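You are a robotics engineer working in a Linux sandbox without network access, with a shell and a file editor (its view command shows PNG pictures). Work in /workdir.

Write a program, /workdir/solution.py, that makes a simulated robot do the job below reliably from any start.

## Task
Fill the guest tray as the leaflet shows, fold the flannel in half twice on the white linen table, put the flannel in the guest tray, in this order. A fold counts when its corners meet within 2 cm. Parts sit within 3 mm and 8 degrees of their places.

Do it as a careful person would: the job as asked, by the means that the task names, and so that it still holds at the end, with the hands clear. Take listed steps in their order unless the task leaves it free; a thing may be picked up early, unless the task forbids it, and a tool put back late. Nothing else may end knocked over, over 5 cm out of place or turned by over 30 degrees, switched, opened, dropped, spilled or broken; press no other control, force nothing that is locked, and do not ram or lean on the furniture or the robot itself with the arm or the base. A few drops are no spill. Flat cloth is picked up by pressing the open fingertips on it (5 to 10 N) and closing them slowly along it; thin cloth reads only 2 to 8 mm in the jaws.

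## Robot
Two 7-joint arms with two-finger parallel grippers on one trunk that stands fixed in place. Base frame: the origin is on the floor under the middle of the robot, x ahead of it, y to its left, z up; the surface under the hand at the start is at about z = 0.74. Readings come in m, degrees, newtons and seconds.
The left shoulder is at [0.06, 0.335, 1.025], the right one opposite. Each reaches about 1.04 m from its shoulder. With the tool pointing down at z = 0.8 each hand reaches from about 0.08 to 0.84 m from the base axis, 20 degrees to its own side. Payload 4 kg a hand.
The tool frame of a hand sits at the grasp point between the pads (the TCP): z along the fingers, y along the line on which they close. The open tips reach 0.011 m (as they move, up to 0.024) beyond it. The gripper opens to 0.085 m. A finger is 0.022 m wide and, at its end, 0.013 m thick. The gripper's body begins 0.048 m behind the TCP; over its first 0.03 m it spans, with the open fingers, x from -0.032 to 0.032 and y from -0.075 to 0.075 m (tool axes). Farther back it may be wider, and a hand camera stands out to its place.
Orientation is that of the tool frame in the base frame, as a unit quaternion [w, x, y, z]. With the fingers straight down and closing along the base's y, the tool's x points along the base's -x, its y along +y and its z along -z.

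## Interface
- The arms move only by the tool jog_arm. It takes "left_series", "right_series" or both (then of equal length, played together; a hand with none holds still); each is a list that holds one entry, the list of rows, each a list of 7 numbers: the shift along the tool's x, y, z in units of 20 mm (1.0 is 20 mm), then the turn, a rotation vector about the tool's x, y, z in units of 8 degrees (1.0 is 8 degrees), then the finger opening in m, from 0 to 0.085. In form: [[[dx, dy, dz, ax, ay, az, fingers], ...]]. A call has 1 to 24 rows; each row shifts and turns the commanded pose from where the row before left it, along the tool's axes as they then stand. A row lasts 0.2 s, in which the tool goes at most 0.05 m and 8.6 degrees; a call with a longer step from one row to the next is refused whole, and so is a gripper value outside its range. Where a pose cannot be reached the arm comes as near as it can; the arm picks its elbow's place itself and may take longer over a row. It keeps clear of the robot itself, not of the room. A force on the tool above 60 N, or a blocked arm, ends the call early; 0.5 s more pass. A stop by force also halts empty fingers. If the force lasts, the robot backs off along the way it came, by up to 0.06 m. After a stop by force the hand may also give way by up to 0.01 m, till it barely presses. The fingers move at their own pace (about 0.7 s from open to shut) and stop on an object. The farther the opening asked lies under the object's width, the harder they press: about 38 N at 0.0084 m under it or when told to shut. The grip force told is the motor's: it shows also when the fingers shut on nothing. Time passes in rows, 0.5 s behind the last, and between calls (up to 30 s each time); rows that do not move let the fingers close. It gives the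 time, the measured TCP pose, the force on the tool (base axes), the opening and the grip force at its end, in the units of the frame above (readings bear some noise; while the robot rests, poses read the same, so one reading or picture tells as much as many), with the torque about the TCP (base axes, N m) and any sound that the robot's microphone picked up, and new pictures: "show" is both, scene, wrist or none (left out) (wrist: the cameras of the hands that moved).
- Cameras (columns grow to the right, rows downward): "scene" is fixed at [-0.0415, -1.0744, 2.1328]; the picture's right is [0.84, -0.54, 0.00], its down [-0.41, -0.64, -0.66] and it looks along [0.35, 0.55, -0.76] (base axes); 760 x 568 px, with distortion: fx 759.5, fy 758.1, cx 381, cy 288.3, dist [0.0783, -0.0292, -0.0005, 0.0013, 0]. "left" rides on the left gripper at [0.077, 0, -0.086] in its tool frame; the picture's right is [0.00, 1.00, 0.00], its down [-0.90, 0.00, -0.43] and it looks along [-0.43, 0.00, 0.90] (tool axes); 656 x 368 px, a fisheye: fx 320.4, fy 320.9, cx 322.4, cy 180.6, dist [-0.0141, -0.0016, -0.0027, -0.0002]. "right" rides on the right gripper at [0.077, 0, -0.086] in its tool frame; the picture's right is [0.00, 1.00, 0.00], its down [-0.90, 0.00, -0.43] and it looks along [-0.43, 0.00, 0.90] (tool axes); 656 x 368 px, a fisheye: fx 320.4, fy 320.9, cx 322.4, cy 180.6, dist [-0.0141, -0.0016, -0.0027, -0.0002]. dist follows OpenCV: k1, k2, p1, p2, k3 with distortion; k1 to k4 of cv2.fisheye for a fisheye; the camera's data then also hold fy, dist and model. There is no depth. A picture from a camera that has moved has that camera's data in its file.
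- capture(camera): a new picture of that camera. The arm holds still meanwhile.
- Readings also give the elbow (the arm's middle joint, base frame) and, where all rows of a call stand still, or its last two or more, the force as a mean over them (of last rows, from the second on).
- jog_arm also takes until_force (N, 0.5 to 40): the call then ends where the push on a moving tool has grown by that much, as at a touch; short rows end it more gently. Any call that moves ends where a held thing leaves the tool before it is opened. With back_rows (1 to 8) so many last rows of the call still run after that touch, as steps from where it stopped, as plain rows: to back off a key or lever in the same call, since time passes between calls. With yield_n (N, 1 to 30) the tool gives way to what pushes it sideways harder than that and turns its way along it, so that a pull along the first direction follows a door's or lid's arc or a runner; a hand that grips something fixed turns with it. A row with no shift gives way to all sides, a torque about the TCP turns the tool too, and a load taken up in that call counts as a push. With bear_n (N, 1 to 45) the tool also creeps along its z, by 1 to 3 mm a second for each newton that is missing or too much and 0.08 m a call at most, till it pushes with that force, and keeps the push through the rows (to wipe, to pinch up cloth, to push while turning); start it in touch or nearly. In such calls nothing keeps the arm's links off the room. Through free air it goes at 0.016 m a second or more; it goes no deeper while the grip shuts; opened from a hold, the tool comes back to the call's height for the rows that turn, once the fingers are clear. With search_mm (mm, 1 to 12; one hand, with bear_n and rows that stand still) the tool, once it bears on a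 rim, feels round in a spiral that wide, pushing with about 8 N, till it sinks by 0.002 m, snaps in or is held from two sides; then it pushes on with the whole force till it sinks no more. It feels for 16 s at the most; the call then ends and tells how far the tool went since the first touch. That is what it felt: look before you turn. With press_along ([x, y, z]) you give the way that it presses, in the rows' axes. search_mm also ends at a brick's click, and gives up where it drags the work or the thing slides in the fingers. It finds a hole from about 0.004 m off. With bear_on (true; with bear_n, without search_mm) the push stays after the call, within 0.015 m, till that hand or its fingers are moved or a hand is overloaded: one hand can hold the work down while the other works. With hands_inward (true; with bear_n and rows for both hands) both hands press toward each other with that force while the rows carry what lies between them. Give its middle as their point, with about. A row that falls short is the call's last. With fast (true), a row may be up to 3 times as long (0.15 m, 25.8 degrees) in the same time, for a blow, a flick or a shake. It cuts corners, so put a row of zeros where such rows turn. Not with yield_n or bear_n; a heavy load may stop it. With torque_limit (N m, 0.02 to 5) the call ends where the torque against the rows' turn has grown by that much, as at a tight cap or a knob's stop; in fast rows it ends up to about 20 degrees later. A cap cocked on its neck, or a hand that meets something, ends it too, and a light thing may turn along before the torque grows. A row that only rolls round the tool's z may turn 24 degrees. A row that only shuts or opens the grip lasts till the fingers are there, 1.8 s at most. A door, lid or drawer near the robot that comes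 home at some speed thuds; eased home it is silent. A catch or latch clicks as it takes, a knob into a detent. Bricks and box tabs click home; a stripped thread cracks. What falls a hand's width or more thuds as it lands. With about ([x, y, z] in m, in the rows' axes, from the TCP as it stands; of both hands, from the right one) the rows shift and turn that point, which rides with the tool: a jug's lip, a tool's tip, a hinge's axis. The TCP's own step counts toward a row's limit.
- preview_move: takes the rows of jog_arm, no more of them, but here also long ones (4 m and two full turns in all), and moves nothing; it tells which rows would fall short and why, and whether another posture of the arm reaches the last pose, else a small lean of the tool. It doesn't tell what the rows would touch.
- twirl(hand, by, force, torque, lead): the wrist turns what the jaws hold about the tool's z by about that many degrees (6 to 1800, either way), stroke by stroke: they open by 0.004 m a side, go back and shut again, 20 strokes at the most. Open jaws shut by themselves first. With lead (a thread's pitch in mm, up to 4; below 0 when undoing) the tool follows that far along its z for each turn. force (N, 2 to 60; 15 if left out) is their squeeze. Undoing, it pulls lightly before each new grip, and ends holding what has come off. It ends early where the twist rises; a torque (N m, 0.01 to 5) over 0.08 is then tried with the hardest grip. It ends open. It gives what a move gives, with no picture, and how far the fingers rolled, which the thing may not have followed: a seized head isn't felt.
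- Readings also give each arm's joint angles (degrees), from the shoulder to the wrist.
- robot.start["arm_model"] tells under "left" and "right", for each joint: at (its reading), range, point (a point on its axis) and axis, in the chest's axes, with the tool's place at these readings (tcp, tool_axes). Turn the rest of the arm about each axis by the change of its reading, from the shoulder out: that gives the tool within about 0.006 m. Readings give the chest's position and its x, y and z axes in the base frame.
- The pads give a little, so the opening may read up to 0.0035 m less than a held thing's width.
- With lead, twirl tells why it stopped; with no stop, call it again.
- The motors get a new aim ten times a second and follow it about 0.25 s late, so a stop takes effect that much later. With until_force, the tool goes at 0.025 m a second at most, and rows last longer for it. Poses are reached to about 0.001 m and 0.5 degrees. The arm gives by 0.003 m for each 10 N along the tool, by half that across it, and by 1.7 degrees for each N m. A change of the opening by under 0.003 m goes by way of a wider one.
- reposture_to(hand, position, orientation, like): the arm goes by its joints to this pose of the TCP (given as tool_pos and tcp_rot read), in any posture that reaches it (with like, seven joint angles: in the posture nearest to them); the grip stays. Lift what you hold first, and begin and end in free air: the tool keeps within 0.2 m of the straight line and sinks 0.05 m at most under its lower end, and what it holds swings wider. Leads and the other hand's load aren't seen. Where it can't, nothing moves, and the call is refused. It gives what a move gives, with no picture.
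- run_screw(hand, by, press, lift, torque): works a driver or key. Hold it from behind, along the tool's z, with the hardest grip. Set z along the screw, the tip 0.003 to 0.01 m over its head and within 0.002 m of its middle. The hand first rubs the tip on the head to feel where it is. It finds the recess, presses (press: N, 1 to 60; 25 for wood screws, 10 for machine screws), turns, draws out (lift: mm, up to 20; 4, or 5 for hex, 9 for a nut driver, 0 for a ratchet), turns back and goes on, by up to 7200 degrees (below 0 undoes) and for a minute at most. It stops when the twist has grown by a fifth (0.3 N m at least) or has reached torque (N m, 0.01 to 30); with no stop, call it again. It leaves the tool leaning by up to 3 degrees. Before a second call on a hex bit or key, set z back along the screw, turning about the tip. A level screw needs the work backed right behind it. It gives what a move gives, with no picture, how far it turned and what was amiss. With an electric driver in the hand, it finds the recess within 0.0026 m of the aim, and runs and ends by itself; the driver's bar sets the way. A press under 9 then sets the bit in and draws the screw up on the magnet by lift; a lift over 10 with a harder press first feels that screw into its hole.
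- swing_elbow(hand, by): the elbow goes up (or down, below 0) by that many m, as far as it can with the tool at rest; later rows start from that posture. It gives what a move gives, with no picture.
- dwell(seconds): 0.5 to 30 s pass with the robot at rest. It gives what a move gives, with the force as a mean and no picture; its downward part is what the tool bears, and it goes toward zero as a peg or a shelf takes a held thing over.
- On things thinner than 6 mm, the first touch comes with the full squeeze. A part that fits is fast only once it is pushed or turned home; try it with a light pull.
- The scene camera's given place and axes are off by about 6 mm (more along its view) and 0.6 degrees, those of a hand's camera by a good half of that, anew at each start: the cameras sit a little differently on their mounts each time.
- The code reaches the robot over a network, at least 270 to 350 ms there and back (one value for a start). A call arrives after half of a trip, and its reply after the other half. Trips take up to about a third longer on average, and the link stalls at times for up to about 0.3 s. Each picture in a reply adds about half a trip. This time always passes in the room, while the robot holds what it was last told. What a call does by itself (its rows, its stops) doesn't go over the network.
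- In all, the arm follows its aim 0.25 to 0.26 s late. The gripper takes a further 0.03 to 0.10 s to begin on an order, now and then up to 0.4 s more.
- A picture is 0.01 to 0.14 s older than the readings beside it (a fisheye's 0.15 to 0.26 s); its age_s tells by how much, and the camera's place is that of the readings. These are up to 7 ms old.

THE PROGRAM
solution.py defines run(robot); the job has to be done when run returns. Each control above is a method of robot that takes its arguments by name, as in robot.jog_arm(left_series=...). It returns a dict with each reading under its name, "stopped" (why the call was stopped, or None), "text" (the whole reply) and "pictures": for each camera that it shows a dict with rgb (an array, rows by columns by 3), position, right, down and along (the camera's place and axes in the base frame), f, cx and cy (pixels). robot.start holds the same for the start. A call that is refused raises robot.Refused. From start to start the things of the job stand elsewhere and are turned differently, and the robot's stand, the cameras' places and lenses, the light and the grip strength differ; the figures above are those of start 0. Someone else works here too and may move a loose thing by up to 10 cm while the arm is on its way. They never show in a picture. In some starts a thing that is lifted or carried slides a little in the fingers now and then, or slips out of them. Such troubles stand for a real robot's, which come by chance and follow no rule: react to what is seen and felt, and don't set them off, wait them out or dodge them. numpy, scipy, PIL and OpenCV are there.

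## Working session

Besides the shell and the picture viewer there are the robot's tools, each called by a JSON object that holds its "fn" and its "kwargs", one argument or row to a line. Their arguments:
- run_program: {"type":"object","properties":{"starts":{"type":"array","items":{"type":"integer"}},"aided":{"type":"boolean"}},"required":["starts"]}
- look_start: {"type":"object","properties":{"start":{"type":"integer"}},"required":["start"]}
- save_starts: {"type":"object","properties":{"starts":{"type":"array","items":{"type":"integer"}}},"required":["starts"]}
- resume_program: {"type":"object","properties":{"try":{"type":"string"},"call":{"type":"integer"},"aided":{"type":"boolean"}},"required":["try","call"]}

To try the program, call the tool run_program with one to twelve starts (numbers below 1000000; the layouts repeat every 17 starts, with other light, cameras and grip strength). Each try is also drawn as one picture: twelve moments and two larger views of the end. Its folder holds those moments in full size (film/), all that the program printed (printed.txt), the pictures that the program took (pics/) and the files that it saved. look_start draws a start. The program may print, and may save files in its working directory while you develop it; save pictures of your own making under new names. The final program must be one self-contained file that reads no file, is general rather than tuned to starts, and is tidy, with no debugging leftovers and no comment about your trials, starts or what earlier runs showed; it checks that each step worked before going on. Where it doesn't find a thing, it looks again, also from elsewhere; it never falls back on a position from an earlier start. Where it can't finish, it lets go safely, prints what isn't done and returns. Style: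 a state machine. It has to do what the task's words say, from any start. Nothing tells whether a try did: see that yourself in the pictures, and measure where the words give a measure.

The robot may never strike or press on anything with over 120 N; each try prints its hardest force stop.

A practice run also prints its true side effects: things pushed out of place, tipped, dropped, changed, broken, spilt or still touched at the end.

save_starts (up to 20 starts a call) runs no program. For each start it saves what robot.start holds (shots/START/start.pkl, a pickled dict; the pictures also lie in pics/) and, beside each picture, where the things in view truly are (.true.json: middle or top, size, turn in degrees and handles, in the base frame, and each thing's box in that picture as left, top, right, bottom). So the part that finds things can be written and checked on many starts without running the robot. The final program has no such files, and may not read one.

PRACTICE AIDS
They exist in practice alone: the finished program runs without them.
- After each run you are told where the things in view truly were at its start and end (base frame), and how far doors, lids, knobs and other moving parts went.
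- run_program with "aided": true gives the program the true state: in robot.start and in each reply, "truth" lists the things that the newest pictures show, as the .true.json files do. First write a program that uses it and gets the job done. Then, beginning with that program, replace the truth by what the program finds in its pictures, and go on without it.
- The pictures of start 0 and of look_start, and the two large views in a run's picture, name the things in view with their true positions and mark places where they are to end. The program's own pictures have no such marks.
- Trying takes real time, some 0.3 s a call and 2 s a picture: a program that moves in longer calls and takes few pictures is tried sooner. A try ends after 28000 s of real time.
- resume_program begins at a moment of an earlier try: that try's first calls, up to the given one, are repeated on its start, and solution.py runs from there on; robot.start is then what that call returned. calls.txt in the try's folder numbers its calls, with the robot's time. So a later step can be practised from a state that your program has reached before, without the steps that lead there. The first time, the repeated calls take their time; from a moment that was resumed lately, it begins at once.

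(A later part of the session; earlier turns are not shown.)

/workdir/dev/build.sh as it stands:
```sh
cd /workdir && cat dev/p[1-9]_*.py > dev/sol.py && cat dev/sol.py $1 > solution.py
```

{"fn": "run_program", "kwargs": {
  "starts": [0,1,2,3,4,5,6,7,8,9,10,11],
  "aided": true
}}

```text
start 0: the program ran to its end; ended at 39 s after 10 calls; force stops 0; side effects: none; picture: runs/021_start0/film.png
truly, at the start (base frame, m): guest tray middle [0.603, -0.04, 0.754], turned -71.0 degrees; guest soap dish middle [0.428, -0.256, 0.753], turned -95.0 degrees; guest soap middle [0.385, -0.364, 0.751], turned -47.0 degrees; rinsing tumbler middle [0.707, -0.283, 0.783], turned -47.0 degrees; cotton pad jar middle [0.825, -0.258, 0.763], turned 97.0 degrees; jar lid middle [0.529, -0.511, 0.755], turned -13.0 degrees; small shampoo bottle middle [0.563, -0.401, 0.78], turned -155.0 degrees; small conditioner bottle middle [0.699, -0.464, 0.78], turned 71.0 degrees; small lotion bottle middle [0.456, -0.4, 0.78], turned 4.0 degrees; flannel middle [0.632, 0.219, 0.758]; white linen table top [0.685, 0.05, 0.74], turned 90.0 degrees; guest tray top [0.527, -0.065, 0.746], turned -71.0 degrees; guest tray leaflet middle [0.929, 0.05, 0.873], turned -90.0 degrees
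truly, at the end (base frame, m): guest tray middle [0.603, -0.04, 0.754], turned -71.0 degrees; guest soap dish middle [0.428, -0.256, 0.753], turned -95.0 degrees; guest soap middle [0.385, -0.364, 0.751], turned -47.0 degrees; rinsing tumbler middle [0.707, -0.283, 0.783], turned -47.0 degrees; cotton pad jar middle [0.825, -0.258, 0.763], turned 97.0 degrees; jar lid middle [0.529, -0.511, 0.755], turned -13.0 degrees; small shampoo bottle middle [0.563, -0.401, 0.78], turned -155.0 degrees; small conditioner bottle middle [0.699, -0.464, 0.78], turned 71.0 degrees; small lotion bottle middle [0.456, -0.4, 0.78], turned 4.0 degrees; flannel middle [0.632, 0.219, 0.758]; white linen table top [0.685, 0.05, 0.74], turned 90.0 degrees; guest tray top [0.527, -0.065, 0.746], turned -71.0 degrees; guest tray leaflet middle [0.929, 0.05, 0.873], turned -90.0 degrees
start left 0.0 [  3.  31. -29.  81.  15.  72. 147.] [ 21.  28.   0.  81.   0.  71. 159.]
start right 0.0 [-43.  33. -82.  86.  33.  89. 141.] [  6.  13.   0.  88.   0.  79. 174.]
s1 right 4.3 [-23.  46. -56.  59.  13.  81.  69.] [  1.  36.   0.  61. -26.  84.  92.]
s1 left 4.3 [-16.  38. -15.  53. -16.  92.  94.] [ -9.  37.   0.  54. -25.  94.  98.]
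s2 right 8.7 [-35.  49. -52.  41.  16. 102.  89.] [-19.  42.   0.  43. -20. 102. 106.]
s2 left 8.7 [ 50.  12.  26. 100.   8.  46. -29.] [ 29.  12.   0.  99.  17.  48. -38.]
s3 right 12.8 [-45.   8. -40. 100.   3.  49.   4.] [ -8.   5.   0. 101.  -5.  49.  10.]
0.0651822386023361
tray0 left 16.8 [ 10.  48. -19.  63. -11.  61.  72.] [ 19.  47.   0.  63. -27.  64.  81.]
0.05973693895883933
tray1 left 21.5 [ 64.  49.  41.  67. -10.  58. -54.] [ 45.  46.   0.  65.  26.  61. -77.]
0.06635622246370465
tray0 right 29.3 [ 36.  42. -10.  73.  36.  61. -86.] [ 42.  42.   0.  72.  28.  59. -81.]
0.0675767342627387
tray1 right 39.0 [  8.  43. -10.  72. -20.  58.  78.] [ 14.  42.   0.  72. -28.  59.  83.]

start 1: the program ran to its end; ended at 35 s after 8 calls; force stops 0; side effects: none; picture: runs/021_start1/film.png
truly, at the start (base frame, m): guest tray middle [0.607, 0.129, 0.754], turned -81.0 degrees; guest soap dish middle [0.517, -0.07, 0.753], turned 154.0 degrees; guest soap middle [0.52, -0.331, 0.751], turned -117.0 degrees; rinsing tumbler middle [0.66, -0.31, 0.783], turned 76.0 degrees; cotton pad jar middle [0.528, -0.198, 0.763], turned 12.0 degrees; jar lid middle [0.648, -0.223, 0.755], turned 53.0 degrees; small shampoo bottle middle [0.419, -0.179, 0.78], turned -32.0 degrees; small conditioner bottle middle [0.707, -0.044, 0.78], turned 101.0 degrees; small lotion bottle middle [0.422, -0.106, 0.78], turned -143.0 degrees; flannel middle [0.642, 0.398, 0.756]; white linen table top [0.735, 0.15, 0.74], turned 90.0 degrees; guest tray top [0.527, 0.116, 0.746], turned -81.0 degrees
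truly, at the end (base frame, m): guest tray middle [0.607, 0.129, 0.754], turned -81.0 degrees; guest soap dish middle [0.517, -0.07, 0.753], turned 154.0 degrees; guest soap middle [0.52, -0.331, 0.751], turned -117.0 degrees; rinsing tumbler middle [0.66, -0.31, 0.783], turned 76.0 degrees; cotton pad jar middle [0.528, -0.198, 0.763], turned 12.0 degrees; jar lid middle [0.648, -0.223, 0.755], turned 53.0 degrees; small shampoo bottle middle [0.419, -0.179, 0.78], turned -32.0 degrees; small conditioner bottle middle [0.707, -0.044, 0.78], turned 101.0 degrees; small lotion bottle middle [0.422, -0.106, 0.78], turned -143.0 degrees; flannel middle [0.642, 0.398, 0.756]; white linen table top [0.735, 0.15, 0.74], turned 90.0 degrees; guest tray top [0.527, 0.116, 0.746], turned -81.0 degrees; guest tray leaflet middle [0.922, 0.047, 0.873], turned -89.0 degrees
start left 0.0 [-24.  34. -45.  82.  24.  74. 158.] [  3.  27.   0.  83.   0.  70. 177.]
start right 0.0 [ -8.  32. -44.  82.  23.  75. 142.] [ 20.  26.   0.  82.   0.  72. 160.]
s1 right 4.4 [-13.  39. -30.  60.  -7.  81.  81.] [  1.  36.   0.  60. -25.  84.  92.]
s1 left 4.4 [-22.  40. -30.  52.  -6.  91.  88.] [ -9.  37.   0.  53. -25.  94.  98.]
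s2 right 8.9 [-29.  44. -27.  41.  -2. 101.  98.] [-19.  42.   0.  42. -20. 102. 106.]
s2 left 8.9 [ 35.  11.   9.  99.  13.  48. -34.] [ 29.  12.   0.  98.  16.  48. -38.]
s3 right 13.1 [-22.   6. -14. 100.  -3.  49.   9.] [ -8.   5.   0. 101.  -4.  49.  10.]
0.07449171460899322
tray0 left 17.2 [-14.  42. -31.  79.  -4.  52.  69.] [  4.  38.   0.  80. -30.  57.  87.]
0.07047658593878214
tray1 left 22.0 [ 54.  40.  36.  83.  -0.  50. -62.] [ 34.  38.   0.  81.  29.  55. -84.]
0.051241258166430416
tray0 right 29.9 [ 48.  56.  -8.  44.  32.  73. -74.] [ 51.  56.   0.  43.  24.  72. -71.]
0.053938074750132285
tray1 right 34.7 [ 12.  65. -57.  41.  29.  73.  54.] [ 27.  57.   0.  41. -25.  73.  74.]

start 2: the program ran to its end; ended at 40 s after 10 calls; force stops 0; side effects: none; picture: runs/021_start2/film.png
truly, at the start (base frame, m): guest tray middle [0.564, -0.002, 0.754], turned 85.0 degrees; guest soap dish middle [0.614, -0.218, 0.753], turned 42.0 degrees; guest soap middle [0.561, -0.343, 0.751], turned 40.0 degrees; rinsing tumbler middle [0.478, -0.193, 0.783], turned -141.0 degrees; cotton pad jar middle [0.439, -0.388, 0.763], turned -78.0 degrees; jar lid middle [0.643, -0.324, 0.755], turned -17.0 degrees; small shampoo bottle middle [0.715, -0.203, 0.78], turned -87.0 degrees; small conditioner bottle middle [0.463, -0.317, 0.78], turned -45.0 degrees; small lotion bottle middle [0.772, -0.249, 0.78], turned -142.0 degrees; flannel middle [0.557, 0.397, 0.754]; white linen table top [0.685, 0.15, 0.74], turned 90.0 degrees; guest tray top [0.645, -0.008, 0.746], turned 85.0 degrees; guest tray leaflet middle [0.892, 0.073, 0.873], turned -90.0 degrees
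truly, at the end (base frame, m): guest tray middle [0.564, -0.002, 0.754], turned 85.0 degrees; guest soap dish middle [0.614, -0.218, 0.753], turned 42.0 degrees; guest soap middle [0.561, -0.343, 0.751], turned 40.0 degrees; rinsing tumbler middle [0.478, -0.193, 0.783], turned -141.0 degrees; cotton pad jar middle [0.439, -0.388, 0.763], turned -78.0 degrees; jar lid middle [0.643, -0.324, 0.755], turned -17.0 degrees; small shampoo bottle middle [0.715, -0.203, 0.78], turned -87.0 degrees; small conditioner bottle middle [0.463, -0.317, 0.78], turned -45.0 degrees; small lotion bottle middle [0.772, -0.249, 0.78], turned -142.0 degrees; flannel middle [0.557, 0.397, 0.754]; white linen table top [0.685, 0.15, 0.74], turned 90.0 degrees; guest tray top [0.645, -0.008, 0.746], turned 85.0 degrees; guest tray leaflet middle [0.892, 0.073, 0.873], turned -90.0 degrees
start left 0.0 [-14.  30. -47.  84.  22.  75. 145.] [ 16.  23.   0.  85.   0.  72. 164.]
start right 0.0 [-34.  36. -78.  87.  36.  85. 136.] [ 11.  17.   0.  88.   0.  75. 169.]
s1 right 3.8 [-22.  46. -55.  59.  12.  81.  69.] [  1.  36.   0.  60. -26.  84.  92.]
s1 left 3.8 [-23.  40. -31.  52.  -6.  91.  88.] [ -9.  37.   0.  53. -25.  94.  99.]
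s2 right 8.2 [-35.  49. -52.  40.  17. 102.  90.] [-19.  42.   0.  41. -20. 102. 106.]
s2 left 8.2 [ 35.  12.   8.  99.  13.  48. -34.] [ 29.  12.   0.  98.  16.  48. -38.]
s3 right 12.4 [-45.   7. -40. 100.   2.  49.   5.] [ -8.   5.   0. 101.  -5.  49.  10.]
0.07513219476739257
tray0 left 16.4 [  3.  37. -27.  88. -10.  48.  71.] [ 20.  34.   0.  88. -30.  53.  86.]
0.07933743786812779
tray1 left 21.3 [ 76.  38.  42.  89.  -3.  49. -63.] [ 51.  34.   0.  87.  30.  54. -89.]
0.07983037934616244
tray0 right 29.2 [ 41.  36. -17.  86.  41.  60. -98.] [ 52.  35.   0.  86.  30.  55. -90.]
0.07440498112473527
tray1 right 39.4 [ 12.  34. -12.  88. -22.  50.  81.] [ 20.  34.   0.  88. -31.  53.  87.]

start 3: the program ran to its end; ended at 34 s after 8 calls; force stops 0; side effects: none; picture: runs/021_start3/film.png
truly, at the start (base frame, m): guest tray middle [0.59, 0.012, 0.754], turned -111.0 degrees; guest soap dish middle [0.478, -0.322, 0.753], turned -70.0 degrees; guest soap middle [0.437, -0.191, 0.751], turned 3.0 degrees; rinsing tumbler middle [0.612, -0.239, 0.783], turned 103.0 degrees; cotton pad jar middle [0.374, -0.264, 0.763], turned -107.0 degrees; jar lid middle [0.667, -0.336, 0.755], turned 117.0 degrees; small shampoo bottle middle [0.59, -0.322, 0.78], turned -176.0 degrees; small conditioner bottle middle [0.685, -0.255, 0.78], turned 40.0 degrees; small lotion bottle middle [0.731, -0.402, 0.78], turned -11.0 degrees; flannel middle [0.492, 0.261, 0.759]; white linen table top [0.685, 0.1, 0.74], turned 90.0 degrees; guest tray top [0.515, 0.041, 0.746], turned -111.0 degrees
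truly, at the end (base frame, m): guest tray middle [0.59, 0.012, 0.754], turned -111.0 degrees; guest soap dish middle [0.478, -0.322, 0.753], turned -70.0 degrees; guest soap middle [0.437, -0.191, 0.751], turned 3.0 degrees; rinsing tumbler middle [0.612, -0.239, 0.783], turned 103.0 degrees; cotton pad jar middle [0.374, -0.264, 0.763], turned -107.0 degrees; jar lid middle [0.667, -0.336, 0.755], turned 117.0 degrees; small shampoo bottle middle [0.59, -0.322, 0.78], turned -176.0 degrees; small conditioner bottle middle [0.685, -0.255, 0.78], turned 40.0 degrees; small lotion bottle middle [0.731, -0.402, 0.78], turned -11.0 degrees; flannel middle [0.492, 0.261, 0.759]; white linen table top [0.685, 0.1, 0.74], turned 90.0 degrees; guest tray top [0.515, 0.041, 0.746], turned -111.0 degrees; guest tray leaflet middle [0.918, 0.039, 0.873], turned -93.0 degrees
start left 0.0 [-10.  26. -38.  84.  16.  75. 151.] [ 15.  21.   0.  85.   0.  73. 165.]
start right 0.0 [-27.  27. -54.  91.  22.  74. 149.] [ 10.  18.   0.  92.   0.  70. 170.]
s1 right 3.8 [-15.  41. -35.  59.  -3.  80.  79.] [  1.  36.   0.  60. -26.  84.  92.]
s1 left 3.8 [-19.  39. -22.  53. -12.  91.  92.] [ -9.  37.   0.  54. -25.  94.  99.]
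s2 right 8.2 [-30.  45. -32.  41.   2. 100.  96.] [-19.  42.   0.  43. -20. 102. 106.]
s2 left 8.2 [ 44.  12.  20.  99.   9.  47. -31.] [ 29.  12.   0.  98.  16.  48. -37.]
s3 right 12.3 [-26.   5. -19. 100.  -2.  49.   9.] [ -8.   4.   0. 101.  -5.  49.  10.]
0.06723588613326889
tray0 left 16.2 [  8.  44. -17.  71. -14.  57.  74.] [ 17.  43.   0.  71. -27.  60.  82.]
0.06591758064992369
tray1 left 21.0 [ 67.  47.  45.  74. -11.  56. -55.] [ 45.  42.   0.  72.  28.  59. -81.]
0.0634097424409733
tray0 right 28.8 [ 43.  41.  -2.  73.  30.  58. -81.] [ 45.  42.   0.  73.  28.  58. -80.]
0.06933730615962354
tray1 right 33.6 [ -9.  57. -61.  68.  29.  61.  48.] [ 17.  44.   0.  69. -28.  61.  83.]

start 4: the program ran to its end; ended at 46 s after 11 calls; force stops 0; side effects: none; picture: runs/021_start4/film.png
truly, at the start (base frame, m): guest tray middle [0.714, -0.116, 0.754], turned -78.0 degrees; guest soap dish middle [0.639, -0.347, 0.753], turned -90.0 degrees; guest soap middle [0.591, -0.477, 0.751], turned 9.0 degrees; rinsing tumbler middle [0.775, -0.464, 0.783], turned 20.0 degrees; cotton pad jar middle [0.554, -0.359, 0.763], turned 18.0 degrees; jar lid middle [0.79, -0.34, 0.755], turned -149.0 degrees; small shampoo bottle middle [0.48, -0.493, 0.78], turned 140.0 degrees; small conditioner bottle middle [0.686, -0.477, 0.78], turned 81.0 degrees; small lotion bottle middle [0.619, -0.568, 0.78], turned 48.0 degrees; flannel middle [0.611, 0.119, 0.755]; white linen table top [0.785, -0.05, 0.74], turned 90.0 degrees; guest tray top [0.635, -0.133, 0.746], turned -78.0 degrees
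truly, at the end (base frame, m): guest tray middle [0.714, -0.116, 0.754], turned -78.0 degrees; guest soap dish middle [0.639, -0.347, 0.753], turned -90.0 degrees; guest soap middle [0.591, -0.477, 0.751], turned 9.0 degrees; rinsing tumbler middle [0.775, -0.464, 0.783], turned 20.0 degrees; cotton pad jar middle [0.554, -0.359, 0.763], turned 18.0 degrees; jar lid middle [0.79, -0.34, 0.755], turned -149.0 degrees; small shampoo bottle middle [0.48, -0.493, 0.78], turned 140.0 degrees; small conditioner bottle middle [0.686, -0.477, 0.78], turned 81.0 degrees; small lotion bottle middle [0.619, -0.568, 0.78], turned 48.0 degrees; flannel middle [0.611, 0.119, 0.755]; white linen table top [0.785, -0.05, 0.74], turned 90.0 degrees; guest tray top [0.635, -0.133, 0.746], turned -78.0 degrees; guest tray leaflet middle [1.023, -0.041, 0.873], turned -90.0 degrees
start left 0.0 [ 24.  37. -16.  48.  10.  96. 144.] [ 31.  37.   0.  48.   0.  96. 149.]
start right 0.0 [  28.   32.   54.   83.  -26.   78. -152.] [  -4.   25.    0.   82.   -0.   73. -176.]
s1 right 9.4 [ -7.  37. -16.  60. -16.  82.  87.] [  1.  36.   0.  60. -26.  84.  92.]
s1 left 9.4 [-12.  37.  -6.  53. -21.  93.  97.] [ -9.  37.   0.  54. -25.  93.  98.]
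s2 right 13.9 [-24.  42. -13.  42. -11. 101. 102.] [-19.  41.   0.  43. -20. 102. 106.]
s2 left 13.9 [ 58.  12.  36. 100.   3.  47. -25.] [ 29.  12.   0.  98.  16.  48. -37.]
s3 right 18.1 [-10.   5.  -1. 101.  -5.  49.  11.] [ -8.   5.   0. 101.  -5.  49.  10.]
0.08897721633262448
tray0 left 22.3 [  1.  72. -42.  34.  -4.  68.  78.] [ 11.  67.   0.  35. -47.  74.  90.]
0.0836733831576897
tray1 left 32.7 [ 60.  63.  18.  46.  31.  62. -86.] [ 55.  63.   0.  43.  48.  67. -92.]
0.05599119382609411
tray0 right 41.2 [ 33.  52.   9.  53.  18.  66. -71.] [ 30.  52.   0.  52.  25.  68. -75.]
0.056653421868971925
tray1 right 46.1 [ -9.  59. -44.  49.  16.  67.  55.] [  6.  53.   0.  50. -25.  69.  74.]

start 5: the program ran to its end; ended at 35 s after 8 calls; force stops 0; side effects: none; picture: runs/021_start5/film.png
truly, at the start (base frame, m): guest tray middle [0.614, -0.087, 0.754], turned 75.0 degrees; guest soap dish middle [0.475, -0.342, 0.753], turned -18.0 degrees; guest soap middle [0.604, -0.548, 0.751], turned -155.0 degrees; rinsing tumbler middle [0.92, -0.328, 0.783], turned -111.0 degrees; cotton pad jar middle [0.573, -0.343, 0.763], turned 11.0 degrees; jar lid middle [0.742, -0.427, 0.755], turned -160.0 degrees; small shampoo bottle middle [0.798, -0.353, 0.78], turned -140.0 degrees; small conditioner bottle middle [0.646, -0.363, 0.78], turned 55.0 degrees; small lotion bottle middle [0.583, -0.422, 0.78], turned 169.0 degrees; flannel middle [0.592, 0.209, 0.755]; white linen table top [0.735, 0.0, 0.74], turned 90.0 degrees; guest tray top [0.692, -0.107, 0.746], turned 75.0 degrees
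truly, at the end (base frame, m): guest tray middle [0.614, -0.087, 0.754], turned 75.0 degrees; guest soap dish middle [0.475, -0.342, 0.753], turned -18.0 degrees; guest soap middle [0.604, -0.548, 0.751], turned -155.0 degrees; rinsing tumbler middle [0.92, -0.328, 0.783], turned -111.0 degrees; cotton pad jar middle [0.573, -0.343, 0.763], turned 11.0 degrees; jar lid middle [0.742, -0.427, 0.755], turned -160.0 degrees; small shampoo bottle middle [0.798, -0.353, 0.78], turned -140.0 degrees; small conditioner bottle middle [0.646, -0.363, 0.78], turned 55.0 degrees; small lotion bottle middle [0.583, -0.422, 0.78], turned 169.0 degrees; flannel middle [0.592, 0.209, 0.755]; white linen table top [0.735, 0.0, 0.74], turned 90.0 degrees; guest tray top [0.692, -0.107, 0.746], turned 75.0 degrees; guest tray leaflet middle [0.949, 0.046, 0.873], turned -95.0 degrees
start left 0.0 [ 20.  24. -20.  79.   8.  79. 141.] [ 33.  23.   0.  79.   0.  79. 147.]
start right 0.0 [-47.  36. -88.  91.  36.  88. 138.] [  5.  12.   0.  92.   0.  76. 175.]
s1 right 4.4 [-23.  47. -59.  59.  16.  82.  68.] [  1.  36.   0.  60. -25.  84.  92.]
s1 left 4.4 [-12.  37.  -4.  53. -23.  93.  98.] [ -9.  37.   0.  54. -25.  94.  98.]
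s2 right 8.8 [-36.  50. -56.  41.  19. 101.  88.] [-20.  41.   0.  43. -20. 101. 106.]
s2 left 8.8 [ 60.  13.  40. 100.   2.  46. -24.] [ 29.  12.   0.  99.  16.  48. -38.]
s3 right 13.1 [-48.   8. -44. 100.   4.  49.   3.] [ -8.   5.   0. 101.  -4.  49.  10.]
0.06252427716897395
tray0 left 17.1 [ 24.  45.  -2.  67. -26.  61.  78.] [ 25.  45.   0.  67. -27.  61.  79.]
0.06516325060119516
tray1 left 21.9 [ 76.  53.  55.  69. -22.  60. -50.] [ 52.  45.   0.  66.  27.  62. -81.]
0.07935612259323688
tray0 right 30.0 [ 40.  35.  -2.  86.  31.  55. -90.] [ 42.  35.   0.  86.  30.  55. -89.]
0.07389234452989607
tray1 right 34.8 [-23.  49. -63.  86.  28.  52.  42.] [ 11.  34.   0.  88. -30.  53.  86.]

start 6: the program ran to its end; ended at 40 s after 9 calls; force stops 0; side effects: none; picture: runs/021_start6/film.png
truly, at the start (base frame, m): guest tray middle [0.642, 0.013, 0.754], turned 64.0 degrees; guest soap dish middle [0.459, -0.218, 0.753], turned -20.0 degrees; guest soap middle [0.437, -0.306, 0.751], turned -32.0 degrees; rinsing tumbler middle [0.636, -0.408, 0.783], turned -144.0 degrees; cotton pad jar middle [0.551, -0.476, 0.763], turned 169.0 degrees; jar lid middle [0.734, -0.233, 0.755], turned 88.0 degrees; small shampoo bottle middle [0.51, -0.402, 0.78], turned 161.0 degrees; small conditioner bottle middle [0.801, -0.392, 0.78], turned 117.0 degrees; small lotion bottle middle [0.569, -0.191, 0.78], turned 113.0 degrees; flannel middle [0.611, 0.334, 0.755]; white linen table top [0.735, 0.1, 0.74], turned 90.0 degrees; guest tray top [0.715, -0.022, 0.746], turned 64.0 degrees
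truly, at the end (base frame, m): guest tray middle [0.642, 0.013, 0.754], turned 64.0 degrees; guest soap dish middle [0.459, -0.218, 0.753], turned -20.0 degrees; guest soap middle [0.437, -0.306, 0.751], turned -32.0 degrees; rinsing tumbler middle [0.636, -0.408, 0.783], turned -144.0 degrees; cotton pad jar middle [0.551, -0.476, 0.763], turned 169.0 degrees; jar lid middle [0.734, -0.233, 0.755], turned 88.0 degrees; small shampoo bottle middle [0.51, -0.402, 0.78], turned 161.0 degrees; small conditioner bottle middle [0.801, -0.392, 0.78], turned 117.0 degrees; small lotion bottle middle [0.569, -0.191, 0.78], turned 113.0 degrees; flannel middle [0.611, 0.334, 0.755]; white linen table top [0.735, 0.1, 0.74], turned 90.0 degrees; guest tray top [0.715, -0.022, 0.746], turned 64.0 degrees; guest tray leaflet middle [0.965, 0.123, 0.873], turned -91.0 degrees
start left 0.0 [ -8.  29. -39.  84.  19.  73. 147.] [ 18.  24.   0.  85.   0.  70. 162.]
start right 0.0 [ -50.    5.   -2.   95.    0.   79. -132.] [ -47.    5.    0.   96.    0.   79. -133.]
s1 right 9.3 [-23.  47. -59.  59.  16.  81.  68.] [  1.  36.   0.  61. -25.  83.  92.]
s1 left 9.3 [-20.  39. -24.  53. -11.  91.  91.] [ -9.  37.   0.  54. -25.  93.  99.]
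s2 right 13.7 [-36.  50. -58.  41.  21. 102.  87.] [-19.  42.   0.  43. -20. 102. 106.]
s2 left 13.7 [ 42.  12.  17.  99.  11.  47. -32.] [ 29.  12.   0.  98.  17.  48. -38.]
s3 right 17.8 [-49.   8. -46. 100.   5.  49.   3.] [ -8.   5.   0. 101.  -5.  49.  10.]
0.06861040336311187
tray0 left 21.7 [  5.  42. -17.  75. -15.  56.  74.] [ 15.  41.   0.  75. -28.  58.  83.]
0.06900370828396749
tray1 left 26.5 [ 67.  46.  47.  78. -12.  54. -54.] [ 43.  41.   0.  75.  29.  58. -83.]
0.06776617644327294
tray0 right 34.5 [ 40.  45. -13.  67.  37.  66. -88.] [ 47.  45.   0.  66.  27.  63. -82.]
0.06182765198980074
tray1 right 39.2 [ -8.  58. -65.  69.  35.  61.  40.] [ 20.  43.   0.  70. -28.  59.  79.]

start 7: the program ran to its end; ended at 34 s after 8 calls; force stops 0; side effects: none; picture: runs/021_start7/film.png
truly, at the start (base frame, m): guest tray middle [0.564, 0.1, 0.754], turned -89.0 degrees; guest soap dish middle [0.557, -0.196, 0.753], turned -100.0 degrees; guest soap middle [0.447, -0.233, 0.751], turned 111.0 degrees; rinsing tumbler middle [0.532, -0.378, 0.783], turned -83.0 degrees; cotton pad jar middle [0.439, -0.337, 0.763], turned 152.0 degrees; jar lid middle [0.642, -0.127, 0.755], turned 137.0 degrees; small shampoo bottle middle [0.444, -0.427, 0.78], turned -172.0 degrees; small conditioner bottle middle [0.857, -0.3, 0.78], turned 162.0 degrees; small lotion bottle middle [0.415, -0.108, 0.78], turned -39.0 degrees; flannel middle [0.541, 0.394, 0.757]; white linen table top [0.685, 0.15, 0.74], turned 90.0 degrees; guest tray top [0.483, 0.098, 0.746], turned -89.0 degrees
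truly, at the end (base frame, m): guest tray middle [0.564, 0.1, 0.754], turned -89.0 degrees; guest soap dish middle [0.557, -0.196, 0.753], turned -100.0 degrees; guest soap middle [0.447, -0.233, 0.751], turned 111.0 degrees; rinsing tumbler middle [0.532, -0.378, 0.783], turned -83.0 degrees; cotton pad jar middle [0.439, -0.337, 0.763], turned 152.0 degrees; jar lid middle [0.642, -0.127, 0.755], turned 137.0 degrees; small shampoo bottle middle [0.444, -0.427, 0.78], turned -172.0 degrees; small conditioner bottle middle [0.857, -0.3, 0.78], turned 162.0 degrees; small lotion bottle middle [0.415, -0.108, 0.78], turned -39.0 degrees; flannel middle [0.541, 0.394, 0.757]; white linen table top [0.685, 0.15, 0.74], turned 90.0 degrees; guest tray top [0.483, 0.098, 0.746], turned -89.0 degrees; guest tray leaflet middle [0.885, 0.155, 0.873], turned -86.0 degrees
start left 0.0 [-18.  21. -38.  90.  13.  74. 158.] [ 10.  17.   0.  91.   0.  72. 170.]
start right 0.0 [  2.  33. -34.  79.  18.  74. 143.] [ 23.  29.   0.  79.   0.  72. 157.]
s1 right 3.7 [-10.  38. -21.  60. -13.  81.  85.] [  1.  36.   0.  60. -26.  84.  92.]
s1 left 3.7 [-19.  38. -21.  53. -13.  91.  92.] [ -9.  37.   0.  54. -25.  94.  98.]
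s2 right 8.2 [-26.  43. -18.  42.  -8. 101. 101.] [-19.  41.   0.  43. -20. 102. 107.]
s2 left 8.2 [ 45.  12.  21.  99.   9.  47. -30.] [ 29.  12.   0.  98.  16.  48. -37.]
s3 right 12.4 [ -8.   5.   0. 101.  -5.  49.  11.] [ -8.   5.   0. 101.  -4.  49.  10.]
0.07865806497068906
tray0 left 16.4 [ -8.  37. -25.  86. -11.  50.  75.] [  8.  35.   0.  86. -30.  54.  88.]
0.07485526064883823
tray1 left 21.2 [ 64.  38.  42.  89.  -4.  48. -58.] [ 39.  34.   0.  87.  30.  53. -86.]
0.05876510637082097
tray0 right 29.2 [ 51.  46.  -1.  63.  27.  62. -77.] [ 52.  47.   0.  62.  26.  63. -76.]
0.06294525951692505
tray1 right 34.1 [  5.  58. -56.  59.  26.  64.  51.] [ 26.  48.   0.  60. -26.  65.  79.]

start 8: the program ran to its end; ended at 41 s after 9 calls; force stops 0; side effects: none; picture: runs/021_start8/film.png
truly, at the start (base frame, m): guest tray middle [0.605, -0.124, 0.754], turned -72.0 degrees; guest soap dish middle [0.546, -0.336, 0.753], turned -160.0 degrees; guest soap middle [0.424, -0.413, 0.751], turned -66.0 degrees; rinsing tumbler middle [0.533, -0.446, 0.783], turned 99.0 degrees; cotton pad jar middle [0.413, -0.558, 0.763], turned 98.0 degrees; jar lid middle [0.834, -0.325, 0.755], turned -29.0 degrees; small shampoo bottle middle [0.353, -0.473, 0.78], turned 103.0 degrees; small conditioner bottle middle [0.667, -0.425, 0.78], turned 94.0 degrees; small lotion bottle middle [0.4, -0.347, 0.78], turned -89.0 degrees; flannel middle [0.503, 0.083, 0.757]; white linen table top [0.685, -0.05, 0.74], turned 90.0 degrees; guest tray top [0.528, -0.149, 0.746], turned -72.0 degrees
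truly, at the end (base frame, m): guest tray middle [0.605, -0.124, 0.754], turned -72.0 degrees; guest soap dish middle [0.546, -0.336, 0.753], turned -160.0 degrees; guest soap middle [0.424, -0.413, 0.751], turned -66.0 degrees; rinsing tumbler middle [0.533, -0.446, 0.783], turned 99.0 degrees; cotton pad jar middle [0.413, -0.558, 0.763], turned 98.0 degrees; jar lid middle [0.834, -0.325, 0.755], turned -29.0 degrees; small shampoo bottle middle [0.353, -0.473, 0.78], turned 103.0 degrees; small conditioner bottle middle [0.667, -0.425, 0.78], turned 94.0 degrees; small lotion bottle middle [0.4, -0.347, 0.78], turned -89.0 degrees; flannel middle [0.503, 0.083, 0.757]; white linen table top [0.685, -0.05, 0.74], turned 90.0 degrees; guest tray top [0.528, -0.149, 0.746], turned -72.0 degrees; guest tray leaflet middle [0.928, -0.029, 0.873], turned -90.0 degrees
start left 0.0 [ 25.  38. -18.  46.  11.  97. 142.] [ 32.  38.   0.  46.   0.  96. 148.]
start right 0.0 [ -44.   27.   26.   86.  -12.   70. -108.] [ -61.   25.    0.   87.    0.   68. -119.]
s1 right 10.3 [-17.  41. -40.  59.   0.  80.  77.] [  1.  36.   0.  60. -26.  84.  92.]
s1 left 10.3 [-14.  37.  -9.  53. -20.  92.  96.] [ -9.  37.   0.  54. -25.  93.  98.]
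s2 right 14.8 [-32.  46. -36.  41.   5. 101.  95.] [-19.  42.   0.  43. -20. 102. 106.]
s2 left 14.8 [ 55.  12.  34.  99.   4.  47. -26.] [ 29.  12.   0.  98.  16.  48. -37.]
s3 right 19.0 [-30.   6. -23. 100.  -1.  49.   8.] [ -8.   5.   0. 101.  -4.  49.  10.]
0.05723946516946345
tray0 left 23.1 [ 23.  55.  -6.  46. -20.  71.  74.] [ 26.  55.   0.  46. -25.  72.  76.]
0.052486334035242437
tray1 left 27.9 [ 66.  57.  46.  52. -17.  66. -52.] [ 50.  53.   0.  50.  25.  68. -73.]
0.07171747904965178
tray0 right 36.1 [ 40.  38.   8.  81.  23.  54. -80.] [ 35.  38.   0.  80.  29.  56. -84.]
0.07216161195644989
tray1 right 41.0 [-22.  49. -54.  79.  21.  54.  50.] [  6.  38.   0.  80. -29.  56.  85.]

start 9: the program ran to its end; ended at 41 s after 10 calls; force stops 0; side effects: none; picture: runs/021_start9/film.png
truly, at the start (base frame, m): guest tray middle [0.563, 0.08, 0.754], turned -109.0 degrees; guest soap dish middle [0.417, -0.155, 0.753], turned -29.0 degrees; guest soap middle [0.649, -0.34, 0.751], turned 111.0 degrees; rinsing tumbler middle [0.567, -0.173, 0.783], turned -116.0 degrees; cotton pad jar middle [0.816, -0.243, 0.763], turned 41.0 degrees; jar lid middle [0.696, -0.204, 0.755], turned 172.0 degrees; small shampoo bottle middle [0.588, -0.357, 0.78], turned 9.0 degrees; small conditioner bottle middle [0.506, -0.325, 0.78], turned 112.0 degrees; small lotion bottle middle [0.412, -0.25, 0.78], turned 104.0 degrees; flannel middle [0.612, 0.394, 0.756]; white linen table top [0.685, 0.15, 0.74], turned 90.0 degrees; guest tray top [0.486, 0.107, 0.746], turned -109.0 degrees; guest tray leaflet middle [0.902, 0.098, 0.873], turned -91.0 degrees
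truly, at the end (base frame, m): guest tray middle [0.563, 0.08, 0.754], turned -109.0 degrees; guest soap dish middle [0.417, -0.155, 0.753], turned -29.0 degrees; guest soap middle [0.649, -0.34, 0.751], turned 111.0 degrees; rinsing tumbler middle [0.567, -0.173, 0.783], turned -116.0 degrees; cotton pad jar middle [0.816, -0.243, 0.763], turned 41.0 degrees; jar lid middle [0.696, -0.204, 0.755], turned 172.0 degrees; small shampoo bottle middle [0.588, -0.357, 0.78], turned 9.0 degrees; small conditioner bottle middle [0.506, -0.325, 0.78], turned 112.0 degrees; small lotion bottle middle [0.412, -0.25, 0.78], turned 104.0 degrees; flannel middle [0.612, 0.394, 0.756]; white linen table top [0.685, 0.15, 0.74], turned 90.0 degrees; guest tray top [0.486, 0.107, 0.746], turned -109.0 degrees; guest tray leaflet middle [0.902, 0.098, 0.873], turned -91.0 degrees
start left 0.0 [-11.  32. -49.  80.  24.  79. 142.] [ 19.  24.   0.  81.   0.  75. 161.]
start right 0.0 [-26.  31. -61.  88.  28.  77. 142.] [ 13.  20.   0.  89.   0.  71. 167.]
s1 right 4.4 [-18.  42. -41.  60.   1.  80.  76.] [  1.  36.   0.  61. -26.  83.  92.]
s1 left 4.4 [-24.  41. -33.  53.  -5.  91.  88.] [ -9.  37.   0.  54. -25.  93.  99.]
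s2 right 8.8 [-32.  46. -38.  40.   6. 101.  94.] [-19.  42.   0.  42. -20. 102. 106.]
s2 left 8.8 [ 34.  12.   7.  98.  14.  48. -35.] [ 29.  12.   0.  98.  17.  49. -38.]
s3 right 13.0 [-33.   6. -26. 100.  -1.  49.   8.] [ -8.   5.   0. 101.  -5.  49.  10.]
0.07570288025172445
tray0 left 17.0 [ -6.  40. -29.  84.  -7.  51.  71.] [ 11.  36.   0.  84. -30.  55.  87.]
0.07454232257503714
tray1 left 21.9 [ 65.  39.  40.  87.  -2.  49. -62.] [ 42.  36.   0.  85.  30.  54. -87.]
0.06093507799072796
tray0 right 30.8 [ 40.  46. -20.  68.  42.  65. -86.] [ 50.  44.   0.  68.  27.  60. -78.]
0.06687698028880532
tray1 right 40.8 [ 21.  46.  -5.  65. -23.  62.  80.] [ 24.  46.   0.  65. -27.  63.  82.]

start 10: the program ran to its end; ended at 35 s after 8 calls; force stops 0; side effects: none; picture: runs/021_start10/film.png
truly, at the start (base frame, m): guest tray middle [0.61, -0.04, 0.754], turned -89.0 degrees; guest soap dish middle [0.522, -0.211, 0.753], turned 70.0 degrees; guest soap middle [0.509, -0.37, 0.751], turned -166.0 degrees; rinsing tumbler middle [0.867, -0.32, 0.783], turned -167.0 degrees; cotton pad jar middle [0.567, -0.453, 0.763], turned -130.0 degrees; jar lid middle [0.689, -0.235, 0.755], turned -103.0 degrees; small shampoo bottle middle [0.772, -0.32, 0.78], turned 60.0 degrees; small conditioner bottle middle [0.581, -0.354, 0.78], turned 81.0 degrees; small lotion bottle middle [0.764, -0.406, 0.78], turned -88.0 degrees; flannel middle [0.645, 0.327, 0.756]; white linen table top [0.735, 0.1, 0.74], turned 90.0 degrees; guest tray top [0.529, -0.042, 0.746], turned -89.0 degrees
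truly, at the end (base frame, m): guest tray middle [0.61, -0.04, 0.754], turned -89.0 degrees; guest soap dish middle [0.522, -0.211, 0.753], turned 70.0 degrees; guest soap middle [0.509, -0.37, 0.751], turned -166.0 degrees; rinsing tumbler middle [0.867, -0.32, 0.783], turned -167.0 degrees; cotton pad jar middle [0.567, -0.453, 0.763], turned -130.0 degrees; jar lid middle [0.689, -0.235, 0.755], turned -103.0 degrees; small shampoo bottle middle [0.772, -0.32, 0.78], turned 60.0 degrees; small conditioner bottle middle [0.581, -0.354, 0.78], turned 81.0 degrees; small lotion bottle middle [0.764, -0.406, 0.78], turned -88.0 degrees; flannel middle [0.645, 0.327, 0.756]; white linen table top [0.735, 0.1, 0.74], turned 90.0 degrees; guest tray top [0.529, -0.042, 0.746], turned -89.0 degrees; guest tray leaflet middle [0.942, 0.031, 0.873], turned -99.0 degrees
start left 0.0 [ -2.  16. -36.  83.  10.  83. 146.] [ 25.  14.   0.  84.   0.  82. 155.]
start right 0.0 [-36.  19. -73.  90.  19.  84. 142.] [ 19.   7.   0.  91.   0.  81. 161.]
s1 right 3.8 [-19.  42. -44.  60.   4.  80.  75.] [  1.  36.   0.  61. -25.  84.  92.]
s1 left 3.8 [-17.  38. -18.  52. -14.  92.  93.] [ -9.  37.   0.  53. -25.  94.  98.]
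s2 right 8.3 [-33.  47. -41.  41.   8. 101.  94.] [-19.  42.   0.  42. -20. 102. 106.]
s2 left 8.3 [ 47.  12.  23.  99.   9.  47. -30.] [ 29.  12.   0.  98.  17.  48. -38.]
s3 right 12.6 [-34.   6. -29. 100.   0.  49.   6.] [ -8.   5.   0. 101.  -4.  49.   9.]
0.06254335646813784
tray0 left 16.7 [ 12.  50. -18.  59. -12.  62.  72.] [ 20.  48.   0.  59. -27.  65.  79.]
0.05878694561642911
tray1 left 21.6 [ 63.  51.  41.  64. -11.  60. -54.] [ 45.  47.   0.  61.  26.  63. -76.]
0.06479056484459841
tray0 right 29.8 [ 37.  42.  -7.  73.  33.  59. -84.] [ 41.  42.   0.  73.  28.  58. -81.]
0.0681358544015393
tray1 right 34.7 [-14.  58. -64.  69.  32.  62.  46.] [ 13.  43.   0.  70. -28.  61.  83.]

start 11: the program ran to its end; ended at 40 s after 9 calls; force stops 0; side effects: none; picture: runs/021_start11/film.png
truly, at the start (base frame, m): guest tray middle [0.601, -0.127, 0.754], turned 86.0 degrees; guest soap dish middle [0.485, -0.381, 0.753], turned -88.0 degrees; guest soap middle [0.536, -0.505, 0.751], turned -166.0 degrees; rinsing tumbler middle [0.736, -0.518, 0.783], turned -176.0 degrees; cotton pad jar middle [0.683, -0.379, 0.763], turned -163.0 degrees; jar lid middle [0.631, -0.511, 0.755], turned 3.0 degrees; small shampoo bottle middle [0.426, -0.59, 0.78], turned 120.0 degrees; small conditioner bottle middle [0.564, -0.391, 0.78], turned -174.0 degrees; small lotion bottle middle [0.471, -0.463, 0.78], turned 19.0 degrees; flannel middle [0.568, 0.195, 0.756]; white linen table top [0.735, -0.05, 0.74], turned 90.0 degrees; guest tray top [0.682, -0.133, 0.746], turned 86.0 degrees
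truly, at the end (base frame, m): guest tray middle [0.601, -0.127, 0.754], turned 86.0 degrees; guest soap dish middle [0.485, -0.381, 0.753], turned -88.0 degrees; guest soap middle [0.536, -0.505, 0.751], turned -166.0 degrees; rinsing tumbler middle [0.736, -0.518, 0.783], turned -176.0 degrees; cotton pad jar middle [0.683, -0.379, 0.763], turned -163.0 degrees; jar lid middle [0.631, -0.511, 0.755], turned 3.0 degrees; small shampoo bottle middle [0.426, -0.59, 0.78], turned 120.0 degrees; small conditioner bottle middle [0.564, -0.391, 0.78], turned -174.0 degrees; small lotion bottle middle [0.471, -0.463, 0.78], turned 19.0 degrees; flannel middle [0.568, 0.195, 0.756]; white linen table top [0.735, -0.05, 0.74], turned 90.0 degrees; guest tray top [0.682, -0.133, 0.746], turned 86.0 degrees; guest tray leaflet middle [0.911, -0.112, 0.873], turned -91.0 degrees
start left 0.0 [ 41.  20.  -5.  87.   2.  73. 134.] [ 45.  20.   0.  87.   0.  73. 135.]
start right 0.0 [  23.   20.   49.   92.  -16.   75. -151.] [ -11.   16.    0.   91.   -0.   73. -169.]
s1 right 10.1 [ -9.  38. -19.  60. -14.  82.  86.] [  1.  36.   0.  60. -26.  84.  92.]
s1 left 10.1 [ -3.  37.  14.  54. -33.  96. 104.] [ -9.  37.   0.  54. -25.  93.  99.]
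s2 right 14.3 [-26.  43. -16.  42.  -9. 101. 102.] [-19.  42.   0.  43. -20. 102. 106.]
s2 left 14.3 [ 76.  17.  63. 100. -11.  48. -12.] [ 29.  12.   0.  98.  16.  49. -37.]
s3 right 18.4 [-11.   5.  -2. 100.  -5.  49.  11.] [ -8.   5.   0. 101.  -4.  49.  10.]
0.059131142616870816
tray0 left 22.4 [ 34.  47.  13.  63. -36.  66.  82.] [ 29.  47.   0.  62. -26.  63.  77.]
0.0630350077346183
tray1 left 27.1 [ 80.  58.  65.  64. -33.  66. -45.] [ 55.  48.   0.  61.  27.  65. -80.]
0.0836526787595308
tray0 right 35.1 [ 57.  33.  29.  94.  12.  47. -75.] [ 39.  31.   0.  93.  31.  53. -92.]
0.07971283096141968
tray1 right 39.9 [-21.  38. -43.  93.   3.  45.  61.] [  6.  31.   0.  94. -31.  51.  89.]
```

```bash
cd /workdir; sed -i '/print(tag, h,/d; /print(strain/d' dev/x_survey.py; sh dev/build.sh dev/x_survey.py; ls runs/021_start0
```

```text
calls.txt
film
film.png
pics
printed.txt
solution.py
views.pkl
```

{"fn": "run_program", "kwargs": {
  "starts": [12,13,14,15,16],
  "aided": true
}}

```text
start 12: the program ran to its end; ended at 40 s after 10 calls; force stops 0; side effects: none; picture: runs/022_start12/film.png
truly, at the start (base frame, m): guest tray middle [0.568, -0.06, 0.754], turned -103.0 degrees; guest soap dish middle [0.398, -0.266, 0.753], turned -120.0 degrees; guest soap middle [0.602, -0.375, 0.751], turned -165.0 degrees; rinsing tumbler middle [0.758, -0.337, 0.783], turned 121.0 degrees; cotton pad jar middle [0.669, -0.453, 0.763], turned 61.0 degrees; jar lid middle [0.521, -0.305, 0.755], turned 18.0 degrees; small shampoo bottle middle [0.382, -0.377, 0.78], turned 162.0 degrees; small conditioner bottle middle [0.594, -0.232, 0.78], turned -31.0 degrees; small lotion bottle middle [0.631, -0.302, 0.78], turned -94.0 degrees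; flannel middle [0.569, 0.277, 0.757]; white linen table top [0.685, 0.05, 0.74], turned 90.0 degrees; guest tray top [0.489, -0.043, 0.746], turned -103.0 degrees; guest tray leaflet middle [0.908, -0.036, 0.873], turned -88.0 degrees
truly, at the end (base frame, m): guest tray middle [0.568, -0.06, 0.754], turned -103.0 degrees; guest soap dish middle [0.398, -0.266, 0.753], turned -120.0 degrees; guest soap middle [0.602, -0.375, 0.751], turned -165.0 degrees; rinsing tumbler middle [0.758, -0.337, 0.783], turned 121.0 degrees; cotton pad jar middle [0.669, -0.453, 0.763], turned 61.0 degrees; jar lid middle [0.521, -0.305, 0.755], turned 18.0 degrees; small shampoo bottle middle [0.382, -0.377, 0.78], turned 162.0 degrees; small conditioner bottle middle [0.594, -0.232, 0.78], turned -31.0 degrees; small lotion bottle middle [0.631, -0.302, 0.78], turned -94.0 degrees; flannel middle [0.569, 0.277, 0.757]; white linen table top [0.685, 0.05, 0.74], turned 90.0 degrees; guest tray top [0.489, -0.043, 0.746], turned -103.0 degrees; guest tray leaflet middle [0.908, -0.036, 0.873], turned -88.0 degrees

start 13: the program ran to its end; ended at 39 s after 10 calls; force stops 0; side effects: none; picture: runs/022_start13/film.png
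truly, at the start (base frame, m): guest tray middle [0.595, 0.039, 0.754], turned -84.0 degrees; guest soap dish middle [0.552, -0.154, 0.753], turned 25.0 degrees; guest soap middle [0.481, -0.246, 0.751], turned 5.0 degrees; rinsing tumbler middle [0.667, -0.292, 0.783], turned 176.0 degrees; cotton pad jar middle [0.803, -0.337, 0.763], turned 59.0 degrees; jar lid middle [0.664, -0.151, 0.755], turned 85.0 degrees; small shampoo bottle middle [0.439, -0.484, 0.78], turned 57.0 degrees; small conditioner bottle middle [0.606, -0.287, 0.78], turned 85.0 degrees; small lotion bottle middle [0.549, -0.437, 0.78], turned 151.0 degrees; flannel middle [0.57, 0.368, 0.759]; white linen table top [0.685, 0.1, 0.74], turned 90.0 degrees; guest tray top [0.514, 0.03, 0.746], turned -84.0 degrees; guest tray leaflet middle [0.919, 0.167, 0.873], turned -91.0 degrees
truly, at the end (base frame, m): guest tray middle [0.595, 0.039, 0.754], turned -84.0 degrees; guest soap dish middle [0.552, -0.154, 0.753], turned 25.0 degrees; rinsing tumbler middle [0.667, -0.292, 0.783], turned 176.0 degrees; cotton pad jar middle [0.803, -0.337, 0.763], turned 59.0 degrees; jar lid middle [0.664, -0.151, 0.755], turned 85.0 degrees; small conditioner bottle middle [0.606, -0.287, 0.78], turned 85.0 degrees; small lotion bottle middle [0.549, -0.437, 0.78], turned 151.0 degrees; flannel middle [0.57, 0.368, 0.759]; white linen table top [0.685, 0.1, 0.74], turned 90.0 degrees; guest tray top [0.514, 0.03, 0.746], turned -84.0 degrees; guest tray leaflet middle [0.919, 0.167, 0.873], turned -91.0 degrees

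start 14: the program ran to its end; ended at 39 s after 10 calls; force stops 0; side effects: none; picture: runs/022_start14/film.png
truly, at the start (base frame, m): guest tray middle [0.588, -0.033, 0.754], turned -90.0 degrees; guest soap dish middle [0.39, -0.198, 0.753], turned -8.0 degrees; guest soap middle [0.428, -0.448, 0.751], turned -154.0 degrees; rinsing tumbler middle [0.63, -0.338, 0.783], turned -85.0 degrees; cotton pad jar middle [0.748, -0.402, 0.763], turned 24.0 degrees; jar lid middle [0.48, -0.204, 0.755], turned -6.0 degrees; small shampoo bottle middle [0.627, -0.259, 0.78], turned 81.0 degrees; small conditioner bottle middle [0.528, -0.364, 0.78], turned 97.0 degrees; small lotion bottle middle [0.412, -0.337, 0.78], turned -82.0 degrees; flannel middle [0.63, 0.277, 0.755]; white linen table top [0.685, 0.05, 0.74], turned 90.0 degrees; guest tray top [0.507, -0.034, 0.746], turned -90.0 degrees
truly, at the end (base frame, m): guest tray middle [0.588, -0.033, 0.754], turned -90.0 degrees; guest soap dish middle [0.39, -0.198, 0.753], turned -8.0 degrees; guest soap middle [0.428, -0.448, 0.751], turned -154.0 degrees; rinsing tumbler middle [0.63, -0.338, 0.783], turned -85.0 degrees; cotton pad jar middle [0.748, -0.402, 0.763], turned 24.0 degrees; jar lid middle [0.48, -0.204, 0.755], turned -6.0 degrees; small shampoo bottle middle [0.627, -0.259, 0.78], turned 81.0 degrees; small conditioner bottle middle [0.528, -0.364, 0.78], turned 97.0 degrees; small lotion bottle middle [0.412, -0.337, 0.78], turned -82.0 degrees; flannel middle [0.63, 0.277, 0.755]; white linen table top [0.685, 0.05, 0.74], turned 90.0 degrees; guest tray top [0.507, -0.034, 0.746], turned -90.0 degrees; guest tray leaflet middle [0.911, 0.155, 0.873],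 turned -91.0 degrees

start 15: the program ran to its end; ended at 41 s after 10 calls; force stops 0; side effects: none; picture: runs/022_start15/film.png
truly, at the start (base frame, m): guest tray middle [0.699, 0.113, 0.754], turned -93.0 degrees; guest soap dish middle [0.516, -0.235, 0.753], turned 79.0 degrees; guest soap middle [0.505, -0.367, 0.751], turned -49.0 degrees; rinsing tumbler middle [0.843, -0.156, 0.783], turned 173.0 degrees; cotton pad jar middle [0.93, -0.332, 0.763], turned 160.0 degrees; jar lid middle [0.754, -0.075, 0.755], turned 40.0 degrees; small shampoo bottle middle [0.444, -0.261, 0.78], turned -151.0 degrees; small conditioner bottle middle [0.555, -0.13, 0.78], turned 72.0 degrees; small lotion bottle middle [0.74, -0.235, 0.78], turned 146.0 degrees; flannel middle [0.628, 0.363, 0.757]; white linen table top [0.785, 0.15, 0.74], turned 90.0 degrees; guest tray top [0.618, 0.117, 0.746], turned -93.0 degrees
truly, at the end (base frame, m): guest tray middle [0.699, 0.113, 0.754], turned -93.0 degrees; guest soap dish middle [0.516, -0.235, 0.753], turned 79.0 degrees; guest soap middle [0.505, -0.367, 0.751], turned -49.0 degrees; rinsing tumbler middle [0.843, -0.156, 0.783], turned 173.0 degrees; cotton pad jar middle [0.93, -0.332, 0.763], turned 160.0 degrees; jar lid middle [0.754, -0.075, 0.755], turned 40.0 degrees; small shampoo bottle middle [0.444, -0.261, 0.78], turned -151.0 degrees; small conditioner bottle middle [0.555, -0.13, 0.78], turned 72.0 degrees; small lotion bottle middle [0.74, -0.235, 0.78], turned 146.0 degrees; flannel middle [0.628, 0.363, 0.757]; white linen table top [0.785, 0.15, 0.74], turned 90.0 degrees; guest tray top [0.618, 0.117, 0.746], turned -93.0 degrees; guest tray leaflet middle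 [1.011, 0.175, 0.873], turned -86.0 degrees

start 16: the program ran to its end; ended at 47 s after 11 calls; force stops 0; side effects: none; picture: runs/022_start16/film.png
truly, at the start (base frame, m): guest tray middle [0.535, 0.115, 0.754], turned -100.0 degrees; guest soap dish middle [0.459, -0.232, 0.753], turned -102.0 degrees; guest soap middle [0.698, -0.357, 0.751], turned 136.0 degrees; rinsing tumbler middle [0.502, -0.332, 0.783], turned -87.0 degrees; cotton pad jar middle [0.776, -0.276, 0.763], turned 18.0 degrees; jar lid middle [0.41, -0.4, 0.755], turned 75.0 degrees; small shampoo bottle middle [0.479, -0.427, 0.78], turned -137.0 degrees; small conditioner bottle middle [0.674, -0.202, 0.78], turned 141.0 degrees; small lotion bottle middle [0.527, -0.133, 0.78], turned 55.0 degrees; flannel middle [0.526, 0.382, 0.755]; white linen table top [0.685, 0.15, 0.74], turned 90.0 degrees; guest tray top [0.455, 0.129, 0.746], turned -100.0 degrees
truly, at the end (base frame, m): guest tray middle [0.535, 0.115, 0.754], turned -100.0 degrees; guest soap dish middle [0.459, -0.232, 0.753], turned -102.0 degrees; guest soap middle [0.698, -0.357, 0.751], turned 136.0 degrees; rinsing tumbler middle [0.502, -0.332, 0.783], turned -87.0 degrees; cotton pad jar middle [0.776, -0.276, 0.763], turned 18.0 degrees; jar lid middle [0.41, -0.4, 0.755], turned 75.0 degrees; small shampoo bottle middle [0.479, -0.427, 0.78], turned -137.0 degrees; small conditioner bottle middle [0.674, -0.202, 0.78], turned 141.0 degrees; small lotion bottle middle [0.527, -0.133, 0.78], turned 55.0 degrees; flannel middle [0.526, 0.382, 0.755]; white linen table top [0.685, 0.15, 0.74], turned 90.0 degrees; guest tray top [0.455, 0.129, 0.746], turned -100.0 degrees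; guest tray leaflet middle [0.912, 0.108, 0.873], turned -87.0 degrees
```

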